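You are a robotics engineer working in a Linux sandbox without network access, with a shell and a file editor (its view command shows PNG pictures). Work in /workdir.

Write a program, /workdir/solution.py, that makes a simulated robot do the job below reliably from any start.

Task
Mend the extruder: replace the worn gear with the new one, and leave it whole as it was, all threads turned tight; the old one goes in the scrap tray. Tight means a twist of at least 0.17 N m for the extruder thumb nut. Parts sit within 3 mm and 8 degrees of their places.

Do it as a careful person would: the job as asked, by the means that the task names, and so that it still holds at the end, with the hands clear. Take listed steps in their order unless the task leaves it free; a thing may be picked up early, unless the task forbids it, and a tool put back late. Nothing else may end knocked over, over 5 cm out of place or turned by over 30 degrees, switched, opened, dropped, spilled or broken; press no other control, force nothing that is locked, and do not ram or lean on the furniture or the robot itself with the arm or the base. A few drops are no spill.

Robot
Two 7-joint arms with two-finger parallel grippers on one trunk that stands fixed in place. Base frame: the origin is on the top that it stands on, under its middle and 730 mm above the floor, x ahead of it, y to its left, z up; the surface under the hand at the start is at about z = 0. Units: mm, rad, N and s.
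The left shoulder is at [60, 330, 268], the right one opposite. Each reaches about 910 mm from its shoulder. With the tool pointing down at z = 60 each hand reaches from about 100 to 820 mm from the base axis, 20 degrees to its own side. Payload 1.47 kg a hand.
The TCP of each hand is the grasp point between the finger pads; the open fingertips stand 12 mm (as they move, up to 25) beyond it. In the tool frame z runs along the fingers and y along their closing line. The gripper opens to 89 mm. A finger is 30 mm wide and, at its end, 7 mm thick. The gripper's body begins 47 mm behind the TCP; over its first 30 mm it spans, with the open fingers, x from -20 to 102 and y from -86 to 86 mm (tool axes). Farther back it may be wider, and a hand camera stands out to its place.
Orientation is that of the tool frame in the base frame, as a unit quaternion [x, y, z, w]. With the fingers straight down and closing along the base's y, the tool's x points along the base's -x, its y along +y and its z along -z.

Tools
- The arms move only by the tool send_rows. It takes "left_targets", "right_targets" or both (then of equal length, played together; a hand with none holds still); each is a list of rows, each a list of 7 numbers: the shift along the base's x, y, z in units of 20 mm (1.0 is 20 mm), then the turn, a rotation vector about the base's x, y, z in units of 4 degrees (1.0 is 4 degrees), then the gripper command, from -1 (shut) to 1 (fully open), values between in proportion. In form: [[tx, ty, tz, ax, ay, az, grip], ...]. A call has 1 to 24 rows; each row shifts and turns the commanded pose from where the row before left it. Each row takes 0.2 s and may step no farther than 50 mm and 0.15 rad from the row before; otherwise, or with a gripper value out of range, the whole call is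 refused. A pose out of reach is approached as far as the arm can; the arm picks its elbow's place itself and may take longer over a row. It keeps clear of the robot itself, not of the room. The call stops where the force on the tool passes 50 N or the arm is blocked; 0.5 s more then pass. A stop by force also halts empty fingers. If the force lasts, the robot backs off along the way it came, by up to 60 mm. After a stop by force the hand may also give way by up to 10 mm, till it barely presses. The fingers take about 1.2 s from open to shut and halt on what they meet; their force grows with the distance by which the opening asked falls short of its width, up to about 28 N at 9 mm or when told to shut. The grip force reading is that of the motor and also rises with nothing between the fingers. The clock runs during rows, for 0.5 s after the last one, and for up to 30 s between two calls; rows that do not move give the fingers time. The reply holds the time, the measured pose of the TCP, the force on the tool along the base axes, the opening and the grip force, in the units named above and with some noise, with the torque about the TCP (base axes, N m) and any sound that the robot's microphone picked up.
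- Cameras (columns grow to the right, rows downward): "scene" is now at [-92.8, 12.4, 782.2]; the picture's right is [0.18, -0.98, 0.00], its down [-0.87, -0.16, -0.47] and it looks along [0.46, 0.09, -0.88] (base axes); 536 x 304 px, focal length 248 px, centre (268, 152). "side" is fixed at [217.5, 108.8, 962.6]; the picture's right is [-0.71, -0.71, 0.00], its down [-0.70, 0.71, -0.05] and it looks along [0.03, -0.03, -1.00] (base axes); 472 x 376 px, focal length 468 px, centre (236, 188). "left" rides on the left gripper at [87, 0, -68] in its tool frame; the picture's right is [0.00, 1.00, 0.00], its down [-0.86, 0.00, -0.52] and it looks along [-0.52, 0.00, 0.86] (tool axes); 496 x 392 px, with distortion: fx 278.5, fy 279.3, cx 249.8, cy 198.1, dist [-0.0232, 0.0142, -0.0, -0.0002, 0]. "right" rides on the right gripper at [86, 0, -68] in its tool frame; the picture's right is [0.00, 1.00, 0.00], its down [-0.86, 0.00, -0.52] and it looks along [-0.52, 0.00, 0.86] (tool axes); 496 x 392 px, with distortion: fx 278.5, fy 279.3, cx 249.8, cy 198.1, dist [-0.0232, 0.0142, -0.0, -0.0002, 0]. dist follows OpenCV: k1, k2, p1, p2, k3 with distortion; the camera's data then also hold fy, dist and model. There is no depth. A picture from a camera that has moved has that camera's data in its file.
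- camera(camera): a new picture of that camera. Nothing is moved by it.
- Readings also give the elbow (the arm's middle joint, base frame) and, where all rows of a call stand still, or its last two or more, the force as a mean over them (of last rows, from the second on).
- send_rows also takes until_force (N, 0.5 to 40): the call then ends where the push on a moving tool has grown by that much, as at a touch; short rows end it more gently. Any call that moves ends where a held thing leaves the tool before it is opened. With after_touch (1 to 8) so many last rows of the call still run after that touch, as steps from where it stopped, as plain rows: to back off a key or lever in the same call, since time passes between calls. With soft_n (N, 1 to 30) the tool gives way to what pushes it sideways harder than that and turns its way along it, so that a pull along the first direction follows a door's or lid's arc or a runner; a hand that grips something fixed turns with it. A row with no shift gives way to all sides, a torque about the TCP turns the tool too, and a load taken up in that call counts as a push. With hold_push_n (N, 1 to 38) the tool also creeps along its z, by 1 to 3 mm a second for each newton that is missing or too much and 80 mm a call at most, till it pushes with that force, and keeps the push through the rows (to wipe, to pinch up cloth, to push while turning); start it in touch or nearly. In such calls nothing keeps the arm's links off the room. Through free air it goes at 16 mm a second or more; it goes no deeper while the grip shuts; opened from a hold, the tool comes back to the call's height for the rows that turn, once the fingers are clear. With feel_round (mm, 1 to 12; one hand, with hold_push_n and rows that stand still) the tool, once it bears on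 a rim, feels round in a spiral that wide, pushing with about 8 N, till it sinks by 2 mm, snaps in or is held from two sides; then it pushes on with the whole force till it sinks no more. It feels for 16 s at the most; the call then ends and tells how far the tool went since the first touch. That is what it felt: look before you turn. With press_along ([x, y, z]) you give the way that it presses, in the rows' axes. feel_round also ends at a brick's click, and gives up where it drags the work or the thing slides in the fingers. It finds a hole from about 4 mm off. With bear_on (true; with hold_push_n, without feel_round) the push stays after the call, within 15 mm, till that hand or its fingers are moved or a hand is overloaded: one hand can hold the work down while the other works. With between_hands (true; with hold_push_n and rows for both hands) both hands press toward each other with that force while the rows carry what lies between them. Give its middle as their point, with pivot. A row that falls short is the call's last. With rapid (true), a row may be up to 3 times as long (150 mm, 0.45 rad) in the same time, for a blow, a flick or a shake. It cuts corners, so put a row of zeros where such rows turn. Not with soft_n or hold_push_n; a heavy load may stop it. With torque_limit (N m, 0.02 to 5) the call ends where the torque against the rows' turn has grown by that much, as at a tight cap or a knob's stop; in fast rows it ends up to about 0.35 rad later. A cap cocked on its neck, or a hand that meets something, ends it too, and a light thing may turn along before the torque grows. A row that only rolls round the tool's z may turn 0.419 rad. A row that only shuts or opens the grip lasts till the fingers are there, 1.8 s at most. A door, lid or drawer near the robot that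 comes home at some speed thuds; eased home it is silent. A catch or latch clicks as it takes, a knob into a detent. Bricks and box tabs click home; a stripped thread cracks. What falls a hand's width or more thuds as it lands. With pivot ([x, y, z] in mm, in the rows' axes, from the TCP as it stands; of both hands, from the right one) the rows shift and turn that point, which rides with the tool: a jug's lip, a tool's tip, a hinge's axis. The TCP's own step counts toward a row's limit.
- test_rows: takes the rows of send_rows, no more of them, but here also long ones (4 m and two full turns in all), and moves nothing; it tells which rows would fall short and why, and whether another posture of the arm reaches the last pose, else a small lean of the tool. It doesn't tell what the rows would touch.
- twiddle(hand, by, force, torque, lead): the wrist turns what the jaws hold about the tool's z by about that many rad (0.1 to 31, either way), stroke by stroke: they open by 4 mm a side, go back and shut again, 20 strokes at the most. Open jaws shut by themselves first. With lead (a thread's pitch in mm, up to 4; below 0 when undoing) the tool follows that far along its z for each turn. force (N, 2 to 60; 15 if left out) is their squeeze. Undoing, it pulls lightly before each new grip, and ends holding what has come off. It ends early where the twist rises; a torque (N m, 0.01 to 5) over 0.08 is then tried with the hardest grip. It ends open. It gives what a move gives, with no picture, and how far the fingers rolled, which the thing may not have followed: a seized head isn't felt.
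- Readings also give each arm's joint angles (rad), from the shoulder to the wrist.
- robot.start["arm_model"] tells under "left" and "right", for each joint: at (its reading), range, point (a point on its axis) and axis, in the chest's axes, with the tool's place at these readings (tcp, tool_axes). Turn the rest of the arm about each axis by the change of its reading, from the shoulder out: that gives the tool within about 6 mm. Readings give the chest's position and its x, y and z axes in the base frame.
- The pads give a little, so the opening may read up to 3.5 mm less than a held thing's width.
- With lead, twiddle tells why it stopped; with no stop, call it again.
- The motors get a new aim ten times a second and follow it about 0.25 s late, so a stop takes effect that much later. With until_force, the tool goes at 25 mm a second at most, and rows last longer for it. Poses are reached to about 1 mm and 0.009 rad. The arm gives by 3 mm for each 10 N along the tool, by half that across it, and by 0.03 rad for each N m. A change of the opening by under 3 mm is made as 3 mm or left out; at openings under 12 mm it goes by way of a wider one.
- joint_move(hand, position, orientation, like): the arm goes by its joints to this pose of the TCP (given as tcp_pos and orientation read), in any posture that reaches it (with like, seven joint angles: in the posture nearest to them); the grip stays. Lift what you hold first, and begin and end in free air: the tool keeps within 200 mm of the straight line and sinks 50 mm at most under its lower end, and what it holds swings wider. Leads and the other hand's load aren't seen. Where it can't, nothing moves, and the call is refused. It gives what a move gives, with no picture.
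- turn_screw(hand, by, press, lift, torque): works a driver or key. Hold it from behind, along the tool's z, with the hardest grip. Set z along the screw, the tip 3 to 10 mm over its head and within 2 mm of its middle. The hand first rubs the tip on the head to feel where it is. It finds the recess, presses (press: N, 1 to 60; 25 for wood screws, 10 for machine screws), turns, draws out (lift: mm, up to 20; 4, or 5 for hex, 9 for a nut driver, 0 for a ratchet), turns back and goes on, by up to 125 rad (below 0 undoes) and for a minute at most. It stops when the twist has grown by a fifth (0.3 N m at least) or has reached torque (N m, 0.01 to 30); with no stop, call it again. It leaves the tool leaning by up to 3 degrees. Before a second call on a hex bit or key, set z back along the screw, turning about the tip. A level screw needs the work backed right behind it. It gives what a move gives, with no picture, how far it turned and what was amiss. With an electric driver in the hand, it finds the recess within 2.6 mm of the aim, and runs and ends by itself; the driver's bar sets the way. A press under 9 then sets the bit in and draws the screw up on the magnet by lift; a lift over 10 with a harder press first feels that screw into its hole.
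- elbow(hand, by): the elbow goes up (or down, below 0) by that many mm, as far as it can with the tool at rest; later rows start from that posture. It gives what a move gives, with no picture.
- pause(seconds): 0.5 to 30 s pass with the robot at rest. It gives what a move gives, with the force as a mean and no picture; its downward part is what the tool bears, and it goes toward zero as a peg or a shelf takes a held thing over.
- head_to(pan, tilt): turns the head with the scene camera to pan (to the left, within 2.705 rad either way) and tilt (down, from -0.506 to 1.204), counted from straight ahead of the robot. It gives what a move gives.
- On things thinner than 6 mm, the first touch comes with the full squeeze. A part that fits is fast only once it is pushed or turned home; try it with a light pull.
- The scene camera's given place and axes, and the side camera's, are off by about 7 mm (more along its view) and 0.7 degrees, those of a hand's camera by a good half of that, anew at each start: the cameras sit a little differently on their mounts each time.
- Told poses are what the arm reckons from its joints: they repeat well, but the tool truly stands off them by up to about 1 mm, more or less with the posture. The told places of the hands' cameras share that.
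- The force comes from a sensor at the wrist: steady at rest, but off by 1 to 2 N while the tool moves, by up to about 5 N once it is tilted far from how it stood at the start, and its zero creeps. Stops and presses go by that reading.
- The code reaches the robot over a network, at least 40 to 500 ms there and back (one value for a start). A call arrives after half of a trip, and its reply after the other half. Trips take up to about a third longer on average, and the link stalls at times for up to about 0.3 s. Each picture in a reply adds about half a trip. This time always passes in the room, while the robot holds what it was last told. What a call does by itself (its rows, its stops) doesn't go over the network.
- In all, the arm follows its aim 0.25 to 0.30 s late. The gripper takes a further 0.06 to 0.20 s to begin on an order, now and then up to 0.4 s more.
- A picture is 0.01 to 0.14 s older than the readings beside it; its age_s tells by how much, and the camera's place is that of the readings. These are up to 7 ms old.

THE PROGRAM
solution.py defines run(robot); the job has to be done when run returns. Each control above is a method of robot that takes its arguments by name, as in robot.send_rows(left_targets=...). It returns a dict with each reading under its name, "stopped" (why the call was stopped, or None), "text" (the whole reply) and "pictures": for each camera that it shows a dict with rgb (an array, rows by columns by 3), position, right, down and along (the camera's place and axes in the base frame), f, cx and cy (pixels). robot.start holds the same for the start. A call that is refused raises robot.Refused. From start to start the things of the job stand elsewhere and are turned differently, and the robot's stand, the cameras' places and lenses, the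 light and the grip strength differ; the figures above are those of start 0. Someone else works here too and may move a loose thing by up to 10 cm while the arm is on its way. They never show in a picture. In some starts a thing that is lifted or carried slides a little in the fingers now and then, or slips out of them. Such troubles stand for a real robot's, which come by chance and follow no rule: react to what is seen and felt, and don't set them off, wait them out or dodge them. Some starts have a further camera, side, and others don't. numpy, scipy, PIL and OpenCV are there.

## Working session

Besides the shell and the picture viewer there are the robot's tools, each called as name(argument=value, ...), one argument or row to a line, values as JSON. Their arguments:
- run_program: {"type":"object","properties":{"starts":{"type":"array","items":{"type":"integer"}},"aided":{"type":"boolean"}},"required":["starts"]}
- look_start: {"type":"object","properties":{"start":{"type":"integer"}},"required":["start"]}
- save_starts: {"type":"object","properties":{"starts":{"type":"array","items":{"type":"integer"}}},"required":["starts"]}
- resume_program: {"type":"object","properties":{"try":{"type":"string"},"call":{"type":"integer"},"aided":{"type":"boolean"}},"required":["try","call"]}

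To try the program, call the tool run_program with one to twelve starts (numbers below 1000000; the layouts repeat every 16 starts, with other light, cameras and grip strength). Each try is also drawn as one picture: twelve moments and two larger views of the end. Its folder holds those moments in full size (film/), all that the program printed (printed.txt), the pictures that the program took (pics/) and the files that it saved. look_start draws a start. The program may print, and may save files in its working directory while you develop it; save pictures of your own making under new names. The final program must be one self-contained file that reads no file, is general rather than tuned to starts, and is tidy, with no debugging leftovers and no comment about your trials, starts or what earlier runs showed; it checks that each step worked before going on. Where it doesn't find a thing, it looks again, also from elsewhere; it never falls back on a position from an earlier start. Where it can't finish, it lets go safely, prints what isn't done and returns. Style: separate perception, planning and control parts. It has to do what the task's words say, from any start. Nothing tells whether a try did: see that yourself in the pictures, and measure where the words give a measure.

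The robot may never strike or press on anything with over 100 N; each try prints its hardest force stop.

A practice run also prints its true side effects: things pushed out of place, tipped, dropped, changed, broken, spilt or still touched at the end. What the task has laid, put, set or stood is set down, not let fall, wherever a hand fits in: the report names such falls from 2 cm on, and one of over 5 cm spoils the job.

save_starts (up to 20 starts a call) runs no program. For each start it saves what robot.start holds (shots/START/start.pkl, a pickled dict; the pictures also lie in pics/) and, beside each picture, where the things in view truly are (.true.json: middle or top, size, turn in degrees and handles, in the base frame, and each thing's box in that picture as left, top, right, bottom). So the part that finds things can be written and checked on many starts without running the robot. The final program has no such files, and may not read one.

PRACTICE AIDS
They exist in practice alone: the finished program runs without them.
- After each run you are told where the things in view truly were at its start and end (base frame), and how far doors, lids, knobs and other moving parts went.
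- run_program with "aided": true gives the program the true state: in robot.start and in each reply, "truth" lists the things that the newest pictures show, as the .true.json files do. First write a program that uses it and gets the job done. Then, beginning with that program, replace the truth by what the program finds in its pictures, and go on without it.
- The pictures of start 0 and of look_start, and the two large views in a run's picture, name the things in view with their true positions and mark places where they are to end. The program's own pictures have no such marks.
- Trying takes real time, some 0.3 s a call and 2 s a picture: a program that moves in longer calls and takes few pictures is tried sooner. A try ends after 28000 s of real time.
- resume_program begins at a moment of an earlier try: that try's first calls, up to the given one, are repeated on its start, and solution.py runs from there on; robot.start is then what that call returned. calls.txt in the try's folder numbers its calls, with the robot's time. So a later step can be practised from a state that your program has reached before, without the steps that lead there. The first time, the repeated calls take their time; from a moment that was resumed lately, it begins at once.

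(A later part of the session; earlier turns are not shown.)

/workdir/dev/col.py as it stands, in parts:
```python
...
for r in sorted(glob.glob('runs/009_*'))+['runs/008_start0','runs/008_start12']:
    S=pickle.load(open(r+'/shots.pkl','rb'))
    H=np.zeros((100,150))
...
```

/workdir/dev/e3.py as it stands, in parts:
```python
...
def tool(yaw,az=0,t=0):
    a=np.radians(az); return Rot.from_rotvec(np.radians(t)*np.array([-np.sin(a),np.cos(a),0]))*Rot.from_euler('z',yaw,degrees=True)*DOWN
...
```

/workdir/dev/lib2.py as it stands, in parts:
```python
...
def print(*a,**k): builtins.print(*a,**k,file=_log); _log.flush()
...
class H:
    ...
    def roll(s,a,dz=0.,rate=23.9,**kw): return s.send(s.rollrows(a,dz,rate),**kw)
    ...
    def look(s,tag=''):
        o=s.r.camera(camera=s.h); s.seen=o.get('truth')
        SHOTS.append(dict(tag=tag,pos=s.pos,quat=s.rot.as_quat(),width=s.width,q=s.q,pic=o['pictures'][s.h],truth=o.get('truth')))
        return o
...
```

View /workdir/m.png

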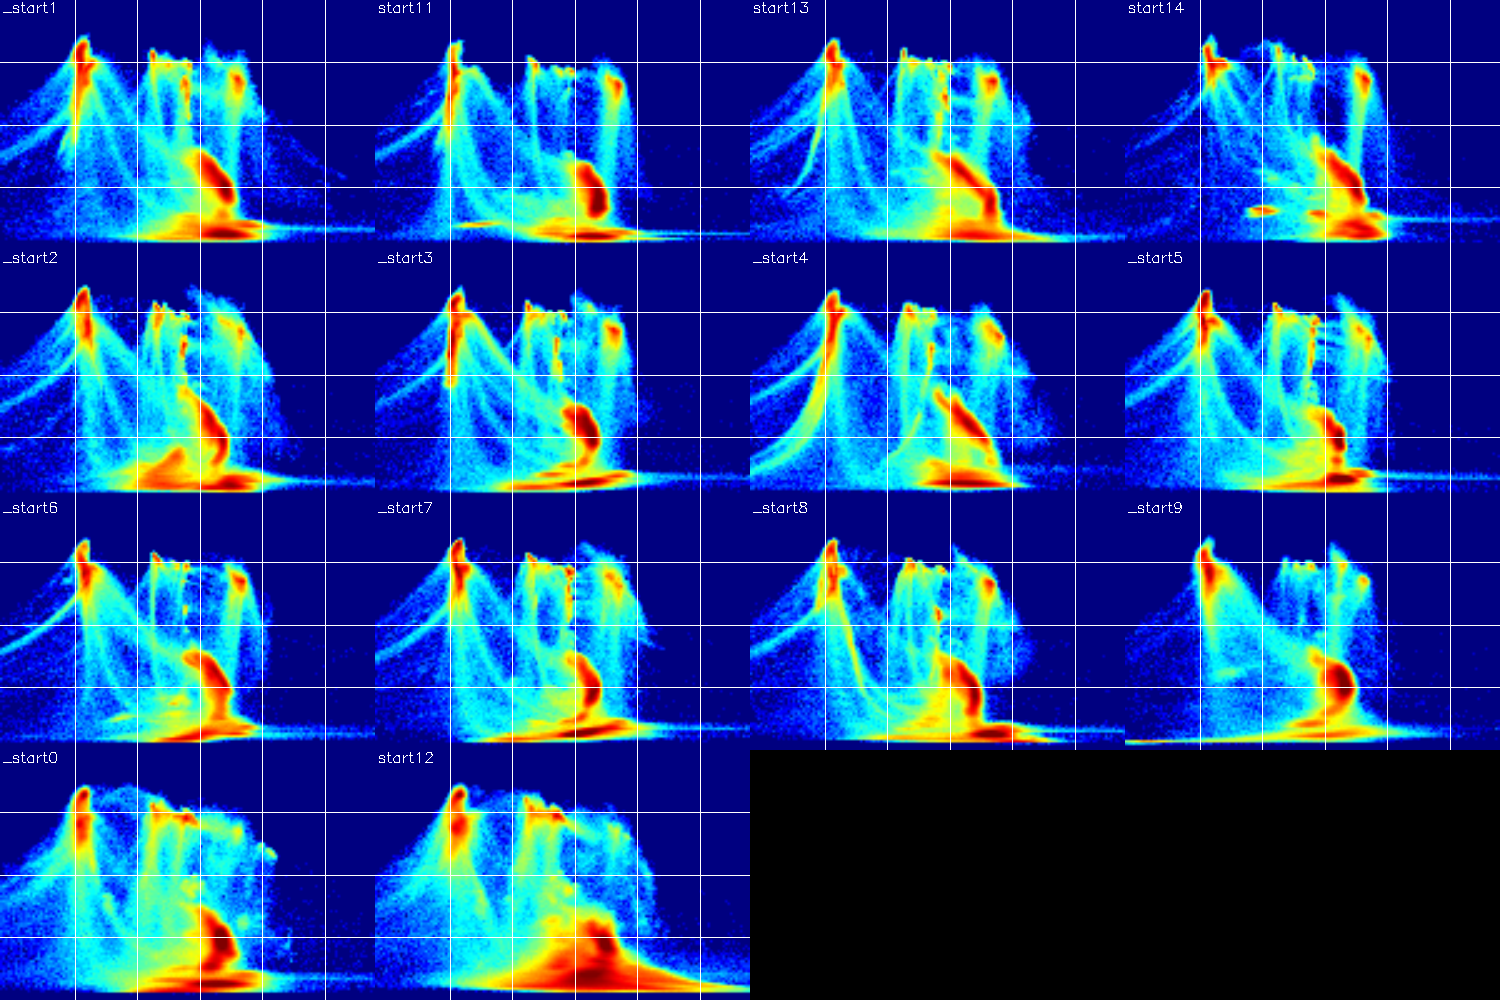

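```bash
cd /workdir; cat > src/a_head.py <<'E'
"""Replaces the extruder's worn gear with the new one.

The right hand takes off the spinner, the thumb nuts and the cover, puts the worn gear in the scrap
tray, fits the new gear and builds the extruder up again. The left hand holds the extruder down if
the spinner sits too fast. Lengths are in mm, forces in N, angles in degrees unless said otherwise.
"""
import re
from dataclasses import dataclass, field

import cv2
import numpy as np
from scipy.optimize import least_squares
from scipy.spatial.transform import Rotation

E
cat > src/b_geometry.py <<'E'
# ======================================================================================
# Geometry: poses, and the shapes of the things and of the hand
# ======================================================================================

UP = np.array([0., 0., 1.])


def heading(angle):
    return np.array([np.cos(np.radians(angle)), np.sin(np.radians(angle)), 0.])


def bearing(vector):
    return float(np.degrees(np.arctan2(vector[1], vector[0])))


def wrap(angle, period=360.):
    return (angle + period / 2) % period - period / 2


def turn(axis, angle):
    return Rotation.from_rotvec(np.radians(angle) * np.asarray(axis, float)).as_matrix()


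def unit(vectors):
    return vectors / np.maximum(np.linalg.norm(vectors, axis=-1, keepdims=True), 1e-9)


def apart(a, b):
    """Distance between two points as seen from above."""
    return float(np.hypot(a[0] - b[0], a[1] - b[1]))


class Pose:
    """A place and three axes (the columns of a rotation matrix)."""

    def __init__(self, place=(0., 0., 0.), axes=None):
        self.place = np.array(place, float)
        self.axes = np.eye(3) if axes is None else np.array(axes, float)

    def __matmul__(self, other):
        return Pose(self.outer(other.place), self.axes @ other.axes)

    def inverse(self):
        return Pose(-self.place @ self.axes, self.axes.T)

    def outer(self, points):
        return np.asarray(points, float) @ self.axes.T + self.place

    def inner(self, points):
        return (np.asarray(points, float) - self.place) @ self.axes

    def shifted(self, by):
        return Pose(self.place + by, self.axes)

    def raised(self, by):
        return self.shifted(by * UP)

    def at_height(self, z):
        return self.raised(z - self.place[2])

    def spun(self, angle):
        """Turned about its own z."""
        return Pose(self.place, self.axes @ turn(UP, angle))

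    def nudged(self, step):
        """Shifted by step[:3] and turned by step[3:], both in its own axes."""
        return self @ Pose(step[:3], Rotation.from_rotvec(step[3:], degrees=True).as_matrix())

    @property
    def yaw(self):
        return bearing(self.axes[:, 0])

    @property
    def tilt(self):
        return float(np.degrees(np.arccos(np.clip(self.axes[2, 2], -1., 1.))))


def upright(place, yaw=0.):
    return Pose(place, turn(UP, yaw))


def rectangle(length, width):
    corners = np.array([[1, -1], [1, 1], [-1, 1], [-1, -1], [1, -1]]) * [length / 2, width / 2]
    sides = [np.linspace(a, b, int(np.linalg.norm(b - a) / 2.5) + 1, endpoint=False)
             for a, b in zip(corners, corners[1:])]
    return np.vstack(sides)


def circle(radius, lobes=0, depth=0., count=48):
    angles = np.linspace(0., 2 * np.pi, count, endpoint=False)
    radii = radius - depth * np.abs(np.sin(lobes * angles / 2)) ** 1.5
    return radii[:, None] * np.c_[np.cos(angles), np.sin(angles)]


class Prism:
    """An outline drawn out along z. With a colour, its contour is looked for in pictures."""

    def __init__(self, outline, bottom, top, colour=None, at=(0., 0.)):
        self.outline = outline + at
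        self.bottom, self.top, self.colour = bottom, top, colour
        along = unit(np.roll(self.outline, -1, 0) - self.outline)
        self.middles = (np.roll(self.outline, -1, 0) + self.outline) / 2
        self.tangents = np.c_[along, np.zeros(len(along))]
        self.normals = np.cross(self.tangents, UP)
        hull = cv2.approxPolyDP(cv2.convexHull(self.outline.astype(np.float32)), 0.25, True)[:, 0]
        sides = unit(np.cross(np.c_[np.roll(hull, -1, 0) - hull, np.zeros(len(hull))], UP))
        self.planes = np.vstack([sides, UP, -UP])
        self.offsets = np.r_[(sides[:, :2] * hull).sum(1), top, -bottom]

    def distance(self, points):
        """How far the points lie outside; a little too low off the edges."""
        return (points @ self.planes.T - self.offsets).max(-1)

    def hides(self, points, eye, margin):
        """Which of the points have the prism, grown by the margin, between them and the eye."""
        outside = points @ self.planes.T - self.offsets - margin
        change = (eye - points) @ self.planes.T
        crossing = -outside / np.where(np.abs(change) < 1e-9, 1e-9, change)
        enters = np.where(change < 0, crossing, 0.).max(1).clip(0., None)
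        leaves = np.where(change >= 0, crossing, 1.).min(1).clip(None, 1.)
        return enters < leaves

    def contour(self, eye):
        """Points, tangents and outward directions of the contour that the eye sees."""
        facing = ((eye[:2] - self.middles) * self.normals[:, :2]).sum(1) > 0
        points, tangents, outward = [], [], []
        for z, normal in ((self.top, UP), (self.bottom, -UP)):
            rim = facing != ((eye[2] - z) * normal[2] > 0)
            points.append(np.c_[self.middles[rim], np.full(rim.sum(), z)])
            tangents.append(self.tangents[rim])
            outward.append(unit(self.normals[rim] + normal))
        heights = np.arange(self.bottom + 1., self.top - 0.5, 1.5)
        for i in np.flatnonzero(facing != np.roll(facing, 1)):
            points.append(np.c_[np.tile(self.outline[i], (len(heights), 1)), heights])
            tangents.append(np.tile(UP, (len(heights), 1)))
            outward.append(np.tile(unit(self.normals[i] + self.normals[i - 1]), (len(heights), 1)))
        points, tangents, outward = map(np.vstack, (points, tangents, outward))
        clear = ~self.hides(points + 1.6 * outward, eye, -0.2)
        return points[clear], tangents[clear], outward[clear]


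class Hole:
    """The mouth of a bore in a face that looks up (side 1) or down (side -1)."""
    colour = 'dark'

    def __init__(self, radius, z, side=1, at=(0., 0.)):
        self.ring = Prism(circle(radius, count=24), z, z, at=at)
        self.z, self.side = z, side

    def hides(self, points, eye, margin):
        return np.zeros(len(points), bool)

    def contour(self, eye):
        points = np.c_[self.ring.middles, np.full(len(self.ring.middles), self.z)]
        open_to_view = unit(eye - points)[:, 2] * self.side > 0.35
        return points[open_to_view], self.ring.tangents[open_to_view], self.ring.normals[open_to_view]


@dataclass(frozen=True, eq=False)
class Shape:
    """A loose part, about its middle; z is its axis."""
    colour: str
    width: float
    height: float
    pieces: list
    period: float


STUD_SPACING = 36.
STUDS = (STUD_SPACING, -STUD_SPACING)
SPINNER = Shape('green', 25., 15., [Prism(circle(12.8, 6, 2.2), -7.5, 7.5, 'green')], 60.)
NUT = Shape('orange', 24., 13., [Prism(circle(12.5, 12, 1.1, 72), -3.5, 6.5, 'orange'), Hole(2.7, 6.5)], 30.)
COVER = Shape('white', 34., 8., [Prism(rectangle(92., 34.), -4., 4., 'white')]
              + [Hole(3.3, 4., at=(x, 0.)) for x in (0., *STUDS)], 180.)
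NEW_GEAR = Shape('brass', 18., 20., [Prism(circle(9.), -10., 10., 'brass'), Hole(2.6, 10.), Hole(2.6, -10., -1)], 0.)

EXTRUDER = [Prism(rectangle(130., 100.), 10., 12., 'blue'),
            Prism(rectangle(92., 42.), 54., 58., 'red'),
            Prism(rectangle(52., 52.), 12., 24.),
            Prism(rectangle(43., 43.), 24., 54.),
            Prism(rectangle(14., 68.), 58., 64., at=(-17., -14.)),
            Prism(rectangle(12., 16.), 58., 76., at=(-17., -39.)),
            Prism(rectangle(6., 30.), 61., 68., at=(-7., 28.))]
E
cat > src/c_vision.py <<'E'
# ======================================================================================
# Perception: pictures, and the fitting of shapes to them
# ======================================================================================

COLOUR_LEVEL = {'blue': 0.16, 'green': 0.14, 'red': 0.3, 'orange': 0.3, 'brass': 0.42}


def ramp(values, low, high):
    return np.clip((values - low) / (high - low), 0., 1.)


def balanced(rgb):
    """The picture, smoothed a little, with its greys made neutral and of a fixed brightness."""
    image = cv2.GaussianBlur(rgb.astype(np.float32), (0, 0), 0.6)
    pixels = image[::4, ::4].reshape(-1, 3)
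    high, low = pixels.max(1), pixels.min(1)
    greys = pixels[(high - low < 0.2 * high) & (high > 70) & (high < 245)]
    if len(greys) < 100:
        return image
    cast = np.median(greys / greys.mean(1, keepdims=True), 0)
    return (image / cast * 160. / np.clip(np.median(greys), 110., 200.)).astype(np.float32)


def colour_score(image, colour):
    """How much each pixel is of that colour, from 0 to about 1."""
    r, g, b = np.moveaxis(image, -1, 0)
    if colour == 'blue':
        return ((b - np.maximum(r, g)) / (b + 20.)).clip(0.)
    if colour == 'green':
        return ((g - np.maximum(r, b)) / (g + 20.)).clip(0.)
    if colour == 'white':
        return np.log(np.minimum(np.minimum(r, g), b) + 20.) / 2
    if colour == 'dark':
        return -np.log(r + g + b + 60.) / 2
    strength = ((r - b) / (r + 15.)).clip(0.)
    hue = (g - b) / np.maximum(r - b, 1.)
    if colour == 'red':
        return strength * ramp(hue, 0.22, 0.12)
    if colour == 'orange':
        return strength * ramp(hue, 0.12, 0.24) * ramp(hue, 0.58, 0.48)
    return strength * ramp(hue, 0.44, 0.54) * ramp(hue, 1.1, 0.9)


class View:
    """One picture with its camera; for a hand's camera also the tool's pose and opening."""

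    def __init__(self, picture, tool=None, opening=0., correction=None):
        self.image = balanced(picture['rgb'])
        axes = Rotation.from_matrix(np.array([picture[key] for key in ('right', 'down', 'along')]).T)
        self.told = Pose(picture['position'], axes.as_matrix())
        self.camera = self.told @ (correction or Pose())
        self.focal = np.array([picture['f'], picture.get('fy', picture['f'])], float)
        self.centre = np.array([picture['cx'], picture['cy']], float)
        self.radial = np.array(picture.get('dist', (0., 0.))[:2], float)
        self.tool, self.opening = tool, opening
        self.scores = {}

    def score(self, colour):
        if colour not in self.scores:
            self.scores[colour] = colour_score(self.image, colour).astype(np.float32)
        return self.scores[colour]

    def bulge(self, flat):
        square = np.minimum((flat ** 2).sum(-1, keepdims=True), 2.)
        return 1. + self.radial[0] * square + self.radial[1] * square ** 2

    def project(self, points, camera=None):
        local = (camera or self.camera).inner(points)
        flat = local[..., :2] / np.maximum(local[..., 2:], 1.)
        return flat * self.bulge(flat) * self.focal + self.centre

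    def on_level(self, pixels, z):
        """Where the rays through these pixels meet the height z."""
        seen = (np.asarray(pixels, float) - self.centre) / self.focal
        flat = seen / self.bulge(seen / self.bulge(seen))
        rays = np.concatenate([flat, np.ones_like(flat[..., :1])], -1) @ self.camera.axes.T
        return self.camera.place + rays * (z - self.camera.place[2]) / np.minimum(rays[..., 2:], -0.02)

    def shows(self, points, border=3.):
        """Which of the points lie in the picture and not behind a finger."""
        pixels = self.project(points)
        shown = ((pixels > border) & (pixels < np.array(self.image.shape[1::-1]) - 1 - border)).all(-1)
        if self.tool is not None:
            local, eye = self.tool.inner(points), self.tool.inner(self.camera.place)
            for piece in finger_pieces(self.opening):
                shown &= ~piece.hides(local, eye, 1.)
        return shown

    def sample(self, plane, pixels):
        pixels = np.asarray(pixels, np.float32)
        return cv2.remap(plane, pixels[..., 0], pixels[..., 1], cv2.INTER_LINEAR, borderMode=cv2.BORDER_REPLICATE)


def find_edges(view, colour, pixels, normals, reach):
    """Along each normal, the offset in pixels at which the colour ends; nan where it doesn't."""
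    steps = np.arange(-reach - 2., reach + 2.01, 0.5)
    line = pixels[:, None] + normals[:, None] * steps[:, None]
    score, rgb = view.sample(view.score(colour), line), view.sample(view.image, line)
    inside, drop = score[:, :-8], score[:, :-8] - score[:, 8:]
    slope = np.linalg.norm(rgb[:, 5:-3] - rgb[:, 3:-5], axis=2)
    if colour in COLOUR_LEVEL:
        plausible = (inside > COLOUR_LEVEL[colour]) & (drop > 0.25 * inside)
    else:
        plausible = drop > (0.02 if colour == 'white' else 0.12)
    strength = np.sqrt(slope * drop.clip(0.)) * plausible * np.exp(-0.5 * (steps[4:-4] / reach) ** 2)
    rows, best = np.arange(len(pixels)), strength.argmax(1)
    middle = best.clip(1, strength.shape[1] - 2)
    before, peak, after = (strength[rows, middle + k] for k in (-1, 0, 1))
    fine = 0.25 * (before - after) / np.minimum(before - 2 * peak + after, -1e-9)
    return np.where((peak > 0) & (best == middle), steps[4:-4][middle] + fine.clip(-0.25, 0.25), np.nan)


@dataclass
class Edges:
    """Points of a model's contour in one view, and where the picture has them."""
    view: View
    points: np.ndarray
    normals: np.ndarray
    found: np.ndarray
    colours: np.ndarray

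    def misses(self, pose, camera=None):
        return ((self.view.project(pose.outer(self.points), camera) - self.found) * self.normals).sum(1)


def trace(view, model, pose, reach, others=()):
    """Looks for the visible contour of a model, a list of (piece, pose), near where it should be."""
    eye = view.camera.place
    scene = [(piece, pose @ mount) for piece, mount in model] + list(others)
    gathered = [(np.zeros((0, 3)), np.zeros((0, 2)), np.zeros((0, 2)), np.zeros(0, str))]
    for piece, placed in scene[:len(model)]:
        if piece.colour is None:
            continue
        points, tangents, outward = piece.contour(placed.inner(eye))
        points, tangents, outward = placed.outer(points), tangents @ placed.axes.T, outward @ placed.axes.T
        clear = view.shows(points + 0.7 * outward, reach + 3.)
        for other, where in scene:
            if (other, where) != (piece, placed) and clear.any():
                touching = isinstance(piece, Hole) and np.allclose(where.place, placed.place)
                clear &= ~other.hides(where.inner(points), where.inner(eye), -0.3 if touching else 0.8)
        if not clear.any():
            continue
        points, tangents, outward = points[clear], tangents[clear], outward[clear]
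        pixels = view.project(points)
        normals = unit(view.project(points + 0.1 * tangents) - pixels)[:, ::-1] * [1., -1.]
        normals *= np.sign(((view.project(points + 0.1 * outward) - pixels) * normals).sum(1, keepdims=True) + 1e-9)
        offsets = find_edges(view, piece.colour, pixels, normals, reach)
        gathered.append((pose.inner(points), normals, pixels + normals * offsets[:, None],
                         np.full(len(points), piece.colour)))
    return Edges(view, *map(np.concatenate, zip(*gathered)))


@dataclass
class Fit:
    pose: Pose
    support: float
    count: int
    correction: Pose = None

    @property
    def good(self):
        return self.count >= 12 and self.support >= 0.55


def fit(views, model, pose, freedom, reaches=(6., 3., 2.), others=(), camera_freedom=(0.,) * 6):
    """Moves the model until its contour lies on the pictures' edges.

    freedom is how far the pose may be off, along and about its own axes; camera_freedom is the same
    for the camera on its mount. The support is the share of the contour that the pictures bear out.
    """
    spread = np.array([*freedom, *camera_freedom], float)
    free = spread > 0
    start, mount = pose, views[0].told.inverse() @ views[0].camera
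    correction, values = mount, np.zeros(free.sum())

    def unpack(values):
        step = np.zeros(12)
        step[free] = values * spread[free]
        return start.nudged(step[:6]), mount.nudged(step[6:])

    def misses(edges, pose, correction):
        return np.concatenate([e.misses(pose, e.view.told @ correction) for e in edges])

    def cost(values, edges, weights):
        return np.r_[weights * np.nan_to_num(misses(edges, *unpack(values))), 2. * values]

    for reach in reaches:
        edges = [trace(view, model, pose, reach, others) for view in views]
        for _ in range(3 if free.any() else 0):
            weights = np.nan_to_num(1. / np.hypot(1., misses(edges, pose, correction) / (0.25 * reach)))
            here = cost(values, edges, weights)
            slopes = np.array([cost(values + d, edges, weights) - here for d in 0.01 * np.eye(len(values))]) / 0.01
            values = values - np.linalg.solve(slopes @ slopes.T, slopes @ here)
            pose, correction = unpack(values)
        for view in views:
            view.camera = view.told @ correction
    off = np.abs(misses(edges, pose, correction))
    return Fit(pose, float((off < 1.2).sum() / max(len(off), 1)), len(off), correction)


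def mounted(pieces, pose=None):
    return [(piece, pose or Pose()) for piece in pieces]
E
cat >> src/b_geometry.py <<'E'


def tip_reach(opening):
    """How far the fingertips stand beyond the TCP."""
    return float(np.interp(opening, (0., 18., 25., 34., 45., 60., 89.), (24.6, 25.3, 25.3, 24.7, 23.5, 21., 12.3)))


def finger_pieces(opening):
    """Both fingers with their links, in the tool's axes."""
    tip, pieces = tip_reach(opening), []
    for side in (1., -1.):
        for width, thickness, back, front in ((30., 8., -20., 0.), (30., 14., -45., -17.), (32., 45., -75., -36.)):
            pieces.append(Prism(rectangle(width, thickness), tip + back, tip + front,
                                at=(0., side * (opening + thickness) / 2)))
    return pieces
E
cat > dev/dv.py <<'E'
import pickle,glob,sys,os,time
src=''.join(open(f).read()+'\n\n' for f in sorted(glob.glob('/workdir/src/[a-z]_*.py')))
exec(compile(src,'solution','exec'))
np.set_printoptions(suppress=True,precision=2,linewidth=200)
def load(run):
    p='/workdir/runs/'+run
    if os.path.exists(p+'/shots.pkl'): return pickle.load(open(p+'/shots.pkl','rb'))
    return [dict(tag='cal',pos=np.array(o['right_tcp_pos']),quat=o['right_orientation'],width=o['right_width'],pic=c['pictures']['right'],truth=c['truth']) for o,c in pickle.load(open(p+'/log.pkl','rb'))]
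def view(s,corr=None):
    if s.get('pos') is None: return View(s['pic'])
    return View(s['pic'],Pose(s['pos'],Rotation.from_quat(s['quat']).as_matrix()),s['width'],corr)
def truth(s,name):
    return [t for t in s['truth'] if name in t['name']]
def draw(v,edges=None,pose=None,sc=3,crop=None,tag='',fingers=False,pts=None):
    im=np.uint8(v.image.clip(0,255))[...,::-1]; im=cv2.resize(im,None,fx=sc,fy=sc,interpolation=cv2.INTER_CUBIC)
    P=lambda q:tuple(int(round(x)) for x in (np.array(q)+0.5)*sc-0.5)
    if edges is not None:
        px=v.project(pose.outer(edges.points)); m=edges.misses(pose)
        for q,f,d in zip(px,edges.found,m):
            cv2.circle(im,P(q),1,(0,255,0) if abs(d)<1.2 else (255,0,255),-1)
            if d==d and abs(d)>=1.2: cv2.line(im,P(q),P(f),(0,255,255),1)
    if pts is not None:
        for q in v.project(pts): cv2.circle(im,P(q),1,(0,255,255),-1)
    if fingers:
        for pc in finger_pieces(v.opening):
            for z in (pc.bottom,pc.top):
                q=v.project(v.tool.outer(np.c_[pc.outline,np.full(len(pc.outline),z)])); cv2.polylines(im,[np.array([P(a) for a in q.clip(-999,999)])],True,(0,255,255),1)
    im=cv2.rotate(im,cv2.ROTATE_180)
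    if crop: x0,y0,x1,y1=[int(c*sc) for c in crop]; im=im[y0:y1,x0:x1].copy()
    cv2.putText(im,tag,(4,im.shape[0]-6),0,0.5,(0,0,255),1); return im
def sheet(ims,cols,name='/workdir/m.png'):
    ims=list(ims)
    while len(ims)%cols: ims.append(np.zeros_like(ims[0]))
    cv2.imwrite(name,np.vstack([np.hstack(ims[i:i+cols]) for i in range(0,len(ims),cols)]))
E
cat > dev/t1.py <<'E'
exec(open('/workdir/dev/dv.py').read())
def whole():
    return mounted(EXTRUDER)+mounted(COVER.pieces[:1],Pose((0,0,84)))+mounted(SPINNER.pieces,Pose((0,0,97.5)))+sum([mounted(NUT.pieces,Pose((x,0,94.5))) for x in STUDS],[])
if __name__=='__main__':
  ims=[]
  for r in ['007_start6','007_start12','007_start14','007_start15']:
    S=load(r)[:5]; V=[view(s) for s in S]; t=truth(S[0],'motor')[0]; p=upright([*t['centre'][:2],0],t['yaw'])
    t0=time.time(); f=fit(V,whole(),p,(5,5,1,.3,.3,3),(12,8,5,3,2,2),camera_freedom=(4,4,4,.5,.5,.5))
    print(r,t['centre'],t['yaw'],f.pose.place,'%.2f tilt %.2f'%(f.pose.yaw,f.pose.tilt),'sup %.2f'%f.support,f.count,f.correction.place,Rotation.from_matrix(f.correction.axes).as_rotvec(degrees=True),'%.1fs'%(time.time()-t0))
    if r in('007_start6','007_start12'):
        for v in V[2:5]: ims.append(draw(v,trace(v,whole(),f.pose,2),f.pose,3,(140,60,350,350),fingers=True))
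  sheet(ims,3)
E
python3 dev/t1.py
```

```text
007_start6 [151.0, 51.0, 50.0] -73.0 [150.31  51.43   0.49] -73.23 tilt 0.05 sup 0.96 2887 [-1.24  0.13  8.77] [0.12 0.27 0.21] 0.8s
007_start12 [279.0, 127.0, 50.0] -90.0 [280.04 126.48  -0.17] -90.26 tilt 0.09 sup 0.93 2879 [-1.42 -0.62 -3.6 ] [0.15 0.1  0.1 ] 0.8s
007_start14 [188.0, 143.0, 50.0] -139.0 [187.84 142.07   0.13] -138.93 tilt 0.07 sup 0.93 2713 [0.67 1.77 3.72] [0.15 0.48 0.29] 0.8s
007_start15 [157.0, 77.0, 50.0] -47.0 [158.21  77.38   0.22] -47.56 tilt 0.11 sup 0.96 3107 [2.51 6.17 7.71] [-0.28 -0.07 -0.1 ] 0.8s
```

View /workdir/m.png

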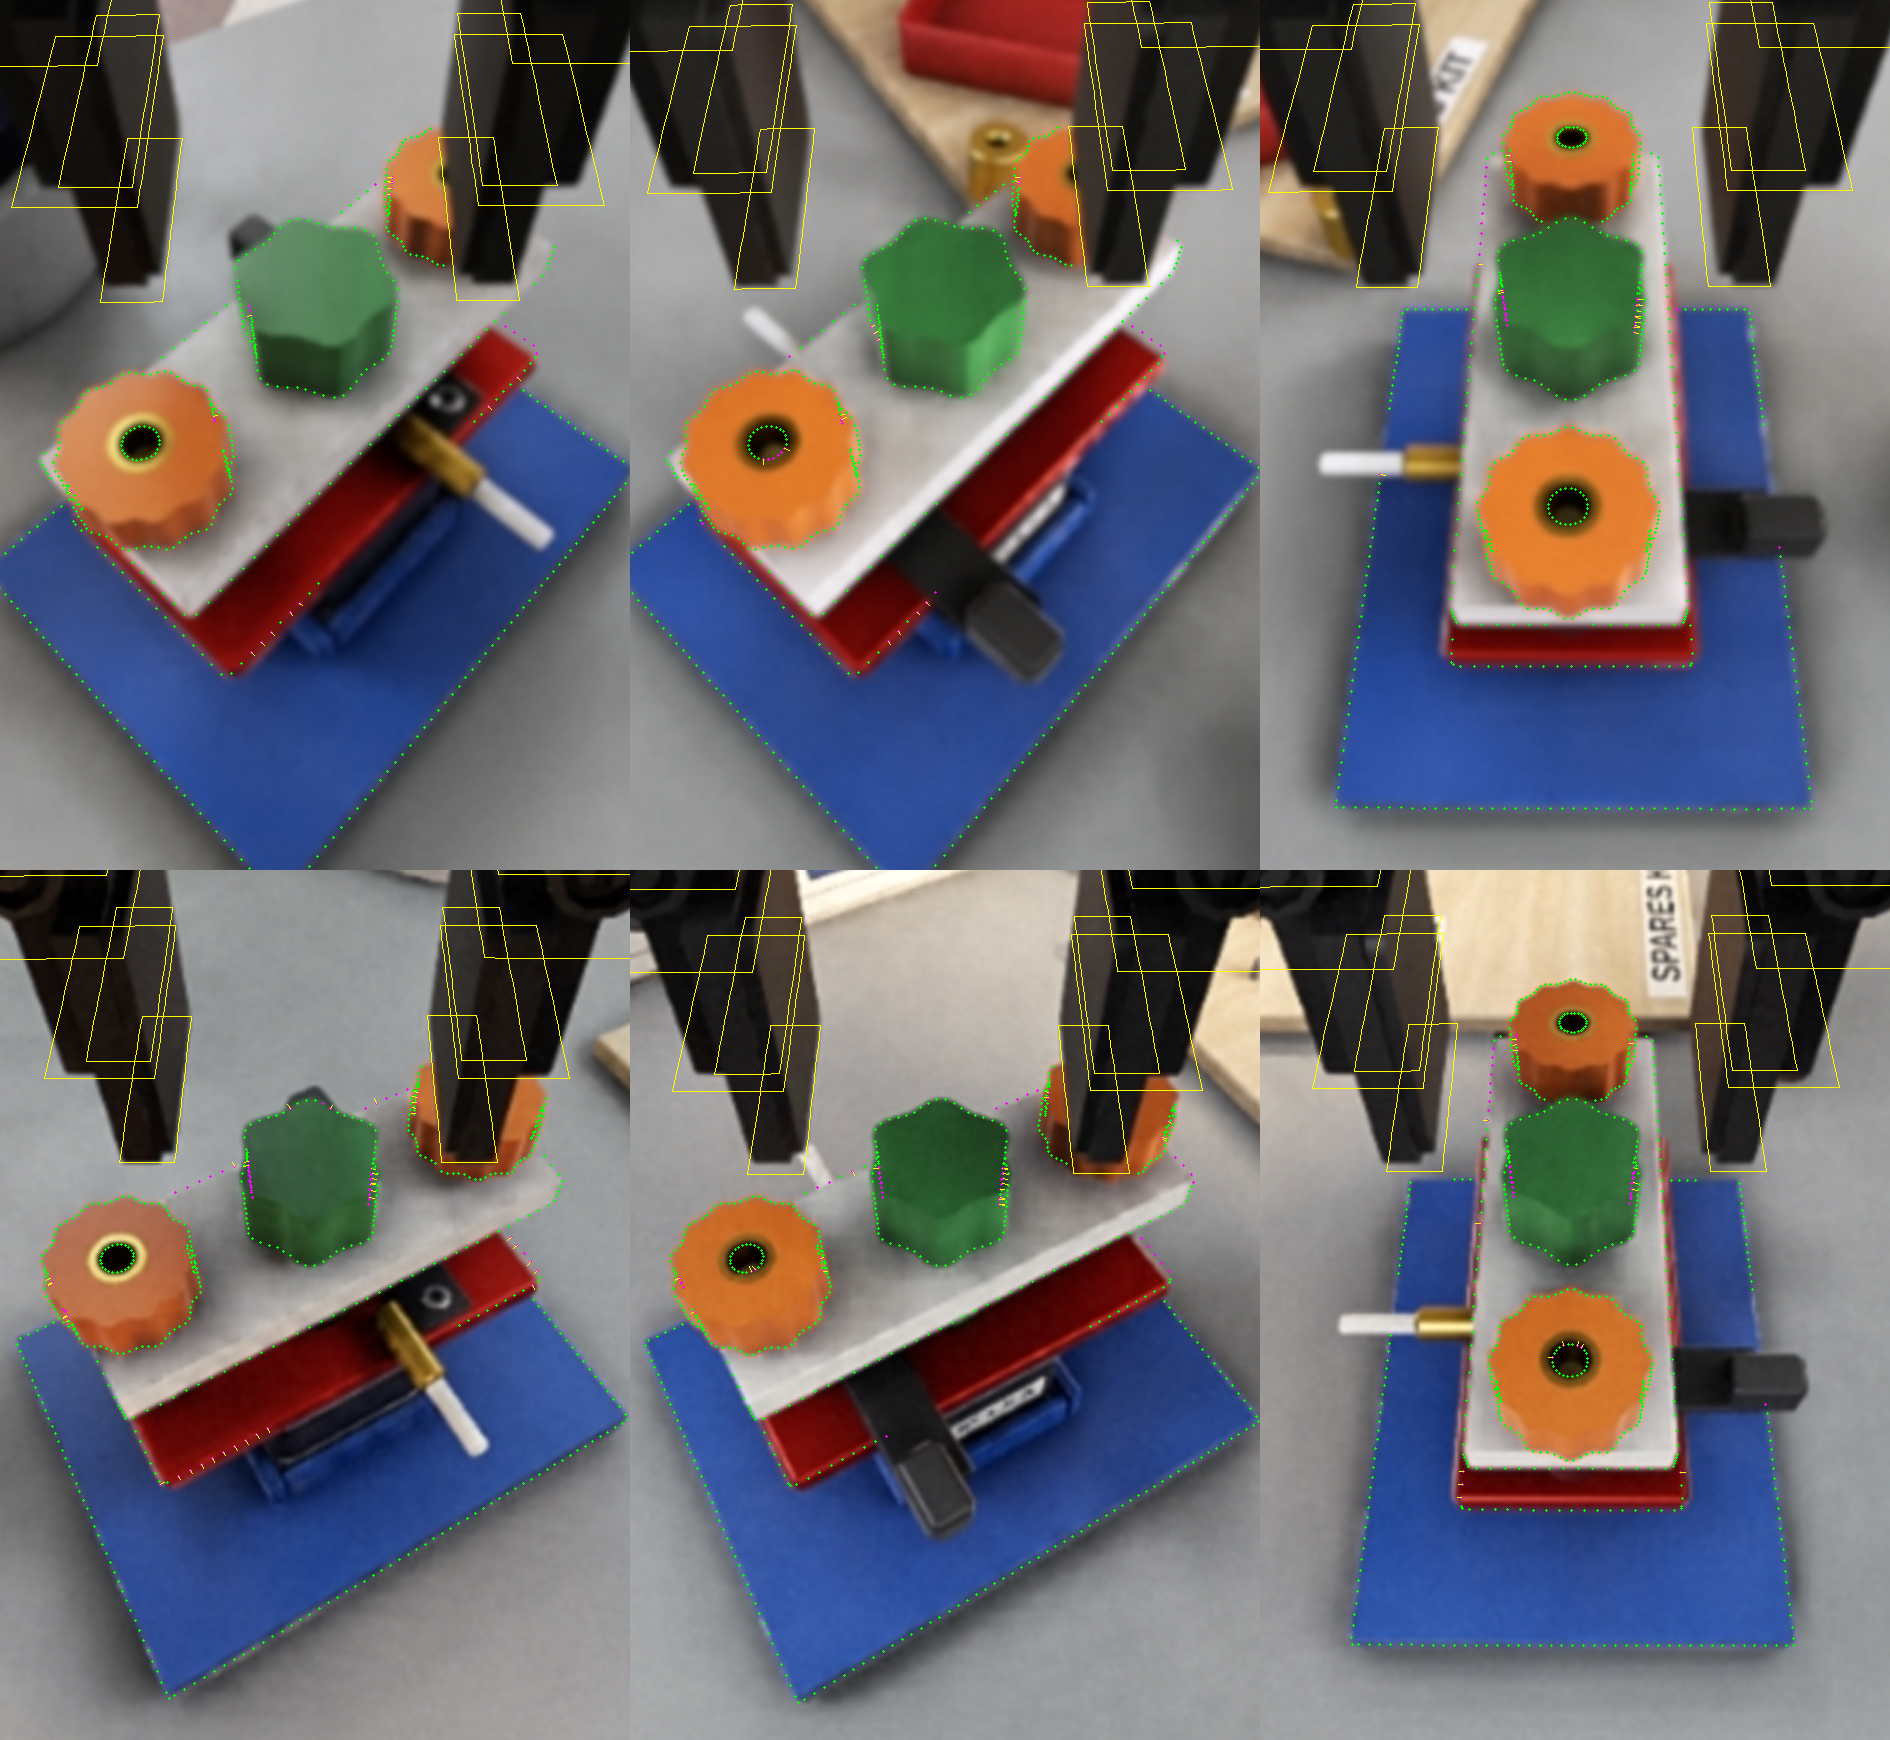

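```bash
cd /workdir; python3 - <<'E'
import re
p='src/b_geometry.py'; s=open(p).read()
old=s[s.index("        heights = np.arange(self.bottom + 1."):s.index("        points, tangents, outward = map(np.vstack")]
new='''        heights = np.arange(self.bottom + 1., self.top - 0.5, 1.5)
        ahead, sight = self.outline.mean(0) - eye[:2], self.outline - eye[:2]
        angles = np.arctan2(sight @ [-ahead[1], ahead[0]], sight @ ahead)
        if np.ptp(angles) < 2.:
            for i, side in ((angles.argmax(), 1.), (angles.argmin(), -1.)):
                points.append(np.c_[np.tile(self.outline[i], (len(heights), 1)), heights])
                tangents.append(np.tile(UP, (len(heights), 1)))
                outward.append(np.tile(side * unit(np.cross(UP, [*sight[i], 0.])), (len(heights), 1)))
'''
s=s.replace(old,new); open(p,'w').write(s)
E
cat > dev/t2.py <<'E'
exec(open('/workdir/dev/dv.py').read())
D=dict(bl=130.,bw=100.,bb=10.,pl=92.,pw=44.,pb=54.,pt=58.,cl=92.,cw=34.,sr=12.8,sd=2.2,st=105.,sb=90.,se=1.5,nr=12.5,nd=1.1,nb=91.,nt=101.,ne=1.5,hr=2.7,sp=36.)
def circ(radius,lobes,depth,count,e):
    a=np.linspace(0,2*np.pi,count,endpoint=False); r=radius-depth*np.abs(np.sin(lobes*a/2))**e; return r[:,None]*np.c_[np.cos(a),np.sin(a)]
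def whole(D):
    d=type('d',(),D)
    m=mounted([Prism(rectangle(130,100)*[d.bl/130,d.bw/100],d.bb,12.,'blue'),Prism(rectangle(92,44)*[d.pl/92,d.pw/44],d.pb,d.pt,'red'),*EXTRUDER[2:],Prism(rectangle(92,34)*[d.cl/92,d.cw/34],80,88,'white'),Prism(circ(d.sr,6,d.sd,48,d.se),d.sb,d.st,'green')])
    for x in (d.sp,-d.sp): m+=mounted([Prism(circ(d.nr,12,d.nd,72,d.ne),d.nb,d.nt,'orange'),Hole(d.hr,d.nt)],Pose((x,0,0)))
    return m
sets=[]
for r in ['007_start6','007_start12','007_start14','007_start15']:
    S=load(r)[:5]; V=[view(s) for s in S]; t=truth(S[0],'motor')[0]; p=upright([*t['centre'][:2],0],t['yaw'])
    f=fit(V,whole(D),p,(5,5,1,.3,.3,3),(12,8,5,3,2,2),camera_freedom=(4,4,4,.5,.5,.5)); sets.append([V,f.pose])
def cost(D):
    m=whole(D); c=[]
    for V,p in sets:
        for v in V: c.append(trace(v,m,p,2).misses(p))
    c=np.concatenate(c); c=c[c==c]; return np.mean(np.log1p((c/.5)**2)),np.median(abs(c))
for it in range(3):
    for k in D:
        h=0.4 if k not in('sd','nd','sr','nr','hr','sp') else 0.2
        c=[cost({**D,k:D[k]+s*h})[0] for s in (-1,0,1)]; cur=c[0]-2*c[1]+c[2]
        D[k]+=h*float(np.clip(0.5*(c[0]-c[2])/cur,-1.5,1.5) if cur>0 else np.sign(c[0]-c[2]))
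    for s in sets:
        f=fit(s[0],whole(D),s[1],(5,5,1,.3,.3,3),(2,2),camera_freedom=(4,4,4,.5,.5,.5)); s[1]=f.pose
    print({k:round(v,1) for k,v in D.items()},cost(D),[round(s[1].place[2],2) for s in sets])
# finger inner faces
ims=[]
for (V,p) in sets[:2]:
  for v in (V[0],V[4]):
    for y,plane in ((v.opening/2,0),):
        xs,zs=np.meshgrid(np.arange(-30,30,.125),np.arange(-45,35,.125)); P=v.tool.outer(np.stack([xs,0*xs+y,zs],-1))
        im=np.uint8((v.sample(v.image,v.project(P)).clip(0,255)/255)**.6*255)[...,::-1].copy()
        for x in (-15,-10,0,10,15): cv2.line(im,(int((x+30)*8),0),(int((x+30)*8),640),(0,255,255),1)
        for z in (0,-10,-20,-30,-40): z+=tip_reach(v.opening); cv2.line(im,(0,int((z+45)*8)),(480,int((z+45)*8)),(0,255,0),1)
        ims.append(im)
sheet(ims,4)
E
python3 dev/t2.py
```

```text
{'bl': 130.2, 'bw': 100.1, 'bb': 10.4, 'pl': 91.4, 'pw': 44.4, 'pb': 54.1, 'pt': 58.4, 'cl': 92.0, 'cw': 34.2, 'sr': 13.1, 'sd': 2.1, 'st': 104.9, 'sb': 90.1, 'se': 1.4, 'nr': 12.5, 'nd': 1.0, 'nb': 90.9, 'nt': 100.8, 'ne': 1.4, 'hr': 3.0, 'sp': 35.9} (np.float64(0.2479016751453152), np.float64(0.15738616700061667)) [np.float64(0.5), np.float64(-0.15), np.float64(0.13), np.float64(0.22)]
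{'bl': 130.2, 'bw': 100.2, 'bb': 10.8, 'pl': 90.8, 'pw': 44.5, 'pb': 54.0, 'pt': 58.0, 'cl': 92.0, 'cw': 34.3, 'sr': 13.0, 'sd': 1.9, 'st': 104.9, 'sb': 90.0, 'se': 1.3, 'nr': 12.5, 'nd': 0.9, 'nb': 90.9, 'nt': 100.8, 'ne': 1.0, 'hr': 3.2, 'sp': 35.9} (np.float64(0.22318489818924647), np.float64(0.1423024165911192)) [np.float64(0.51), np.float64(-0.14), np.float64(0.12), np.float64(0.23)]
{'bl': 130.3, 'bw': 100.3, 'bb': 11.4, 'pl': 90.6, 'pw': 44.5, 'pb': 53.4, 'pt': 57.6, 'cl': 92.0, 'cw': 34.3, 'sr': 13.0, 'sd': 1.8, 'st': 105.0, 'sb': 89.9, 'se': 1.3, 'nr': 12.5, 'nd': 0.8, 'nb': 90.9, 'nt': 100.8, 'ne': 1.0, 'hr': 3.2, 'sp': 36.0} (np.float64(0.21145308977360264), np.float64(0.13929153419747445)) [np.float64(0.53), np.float64(-0.13), np.float64(0.11), np.float64(0.23)]
```

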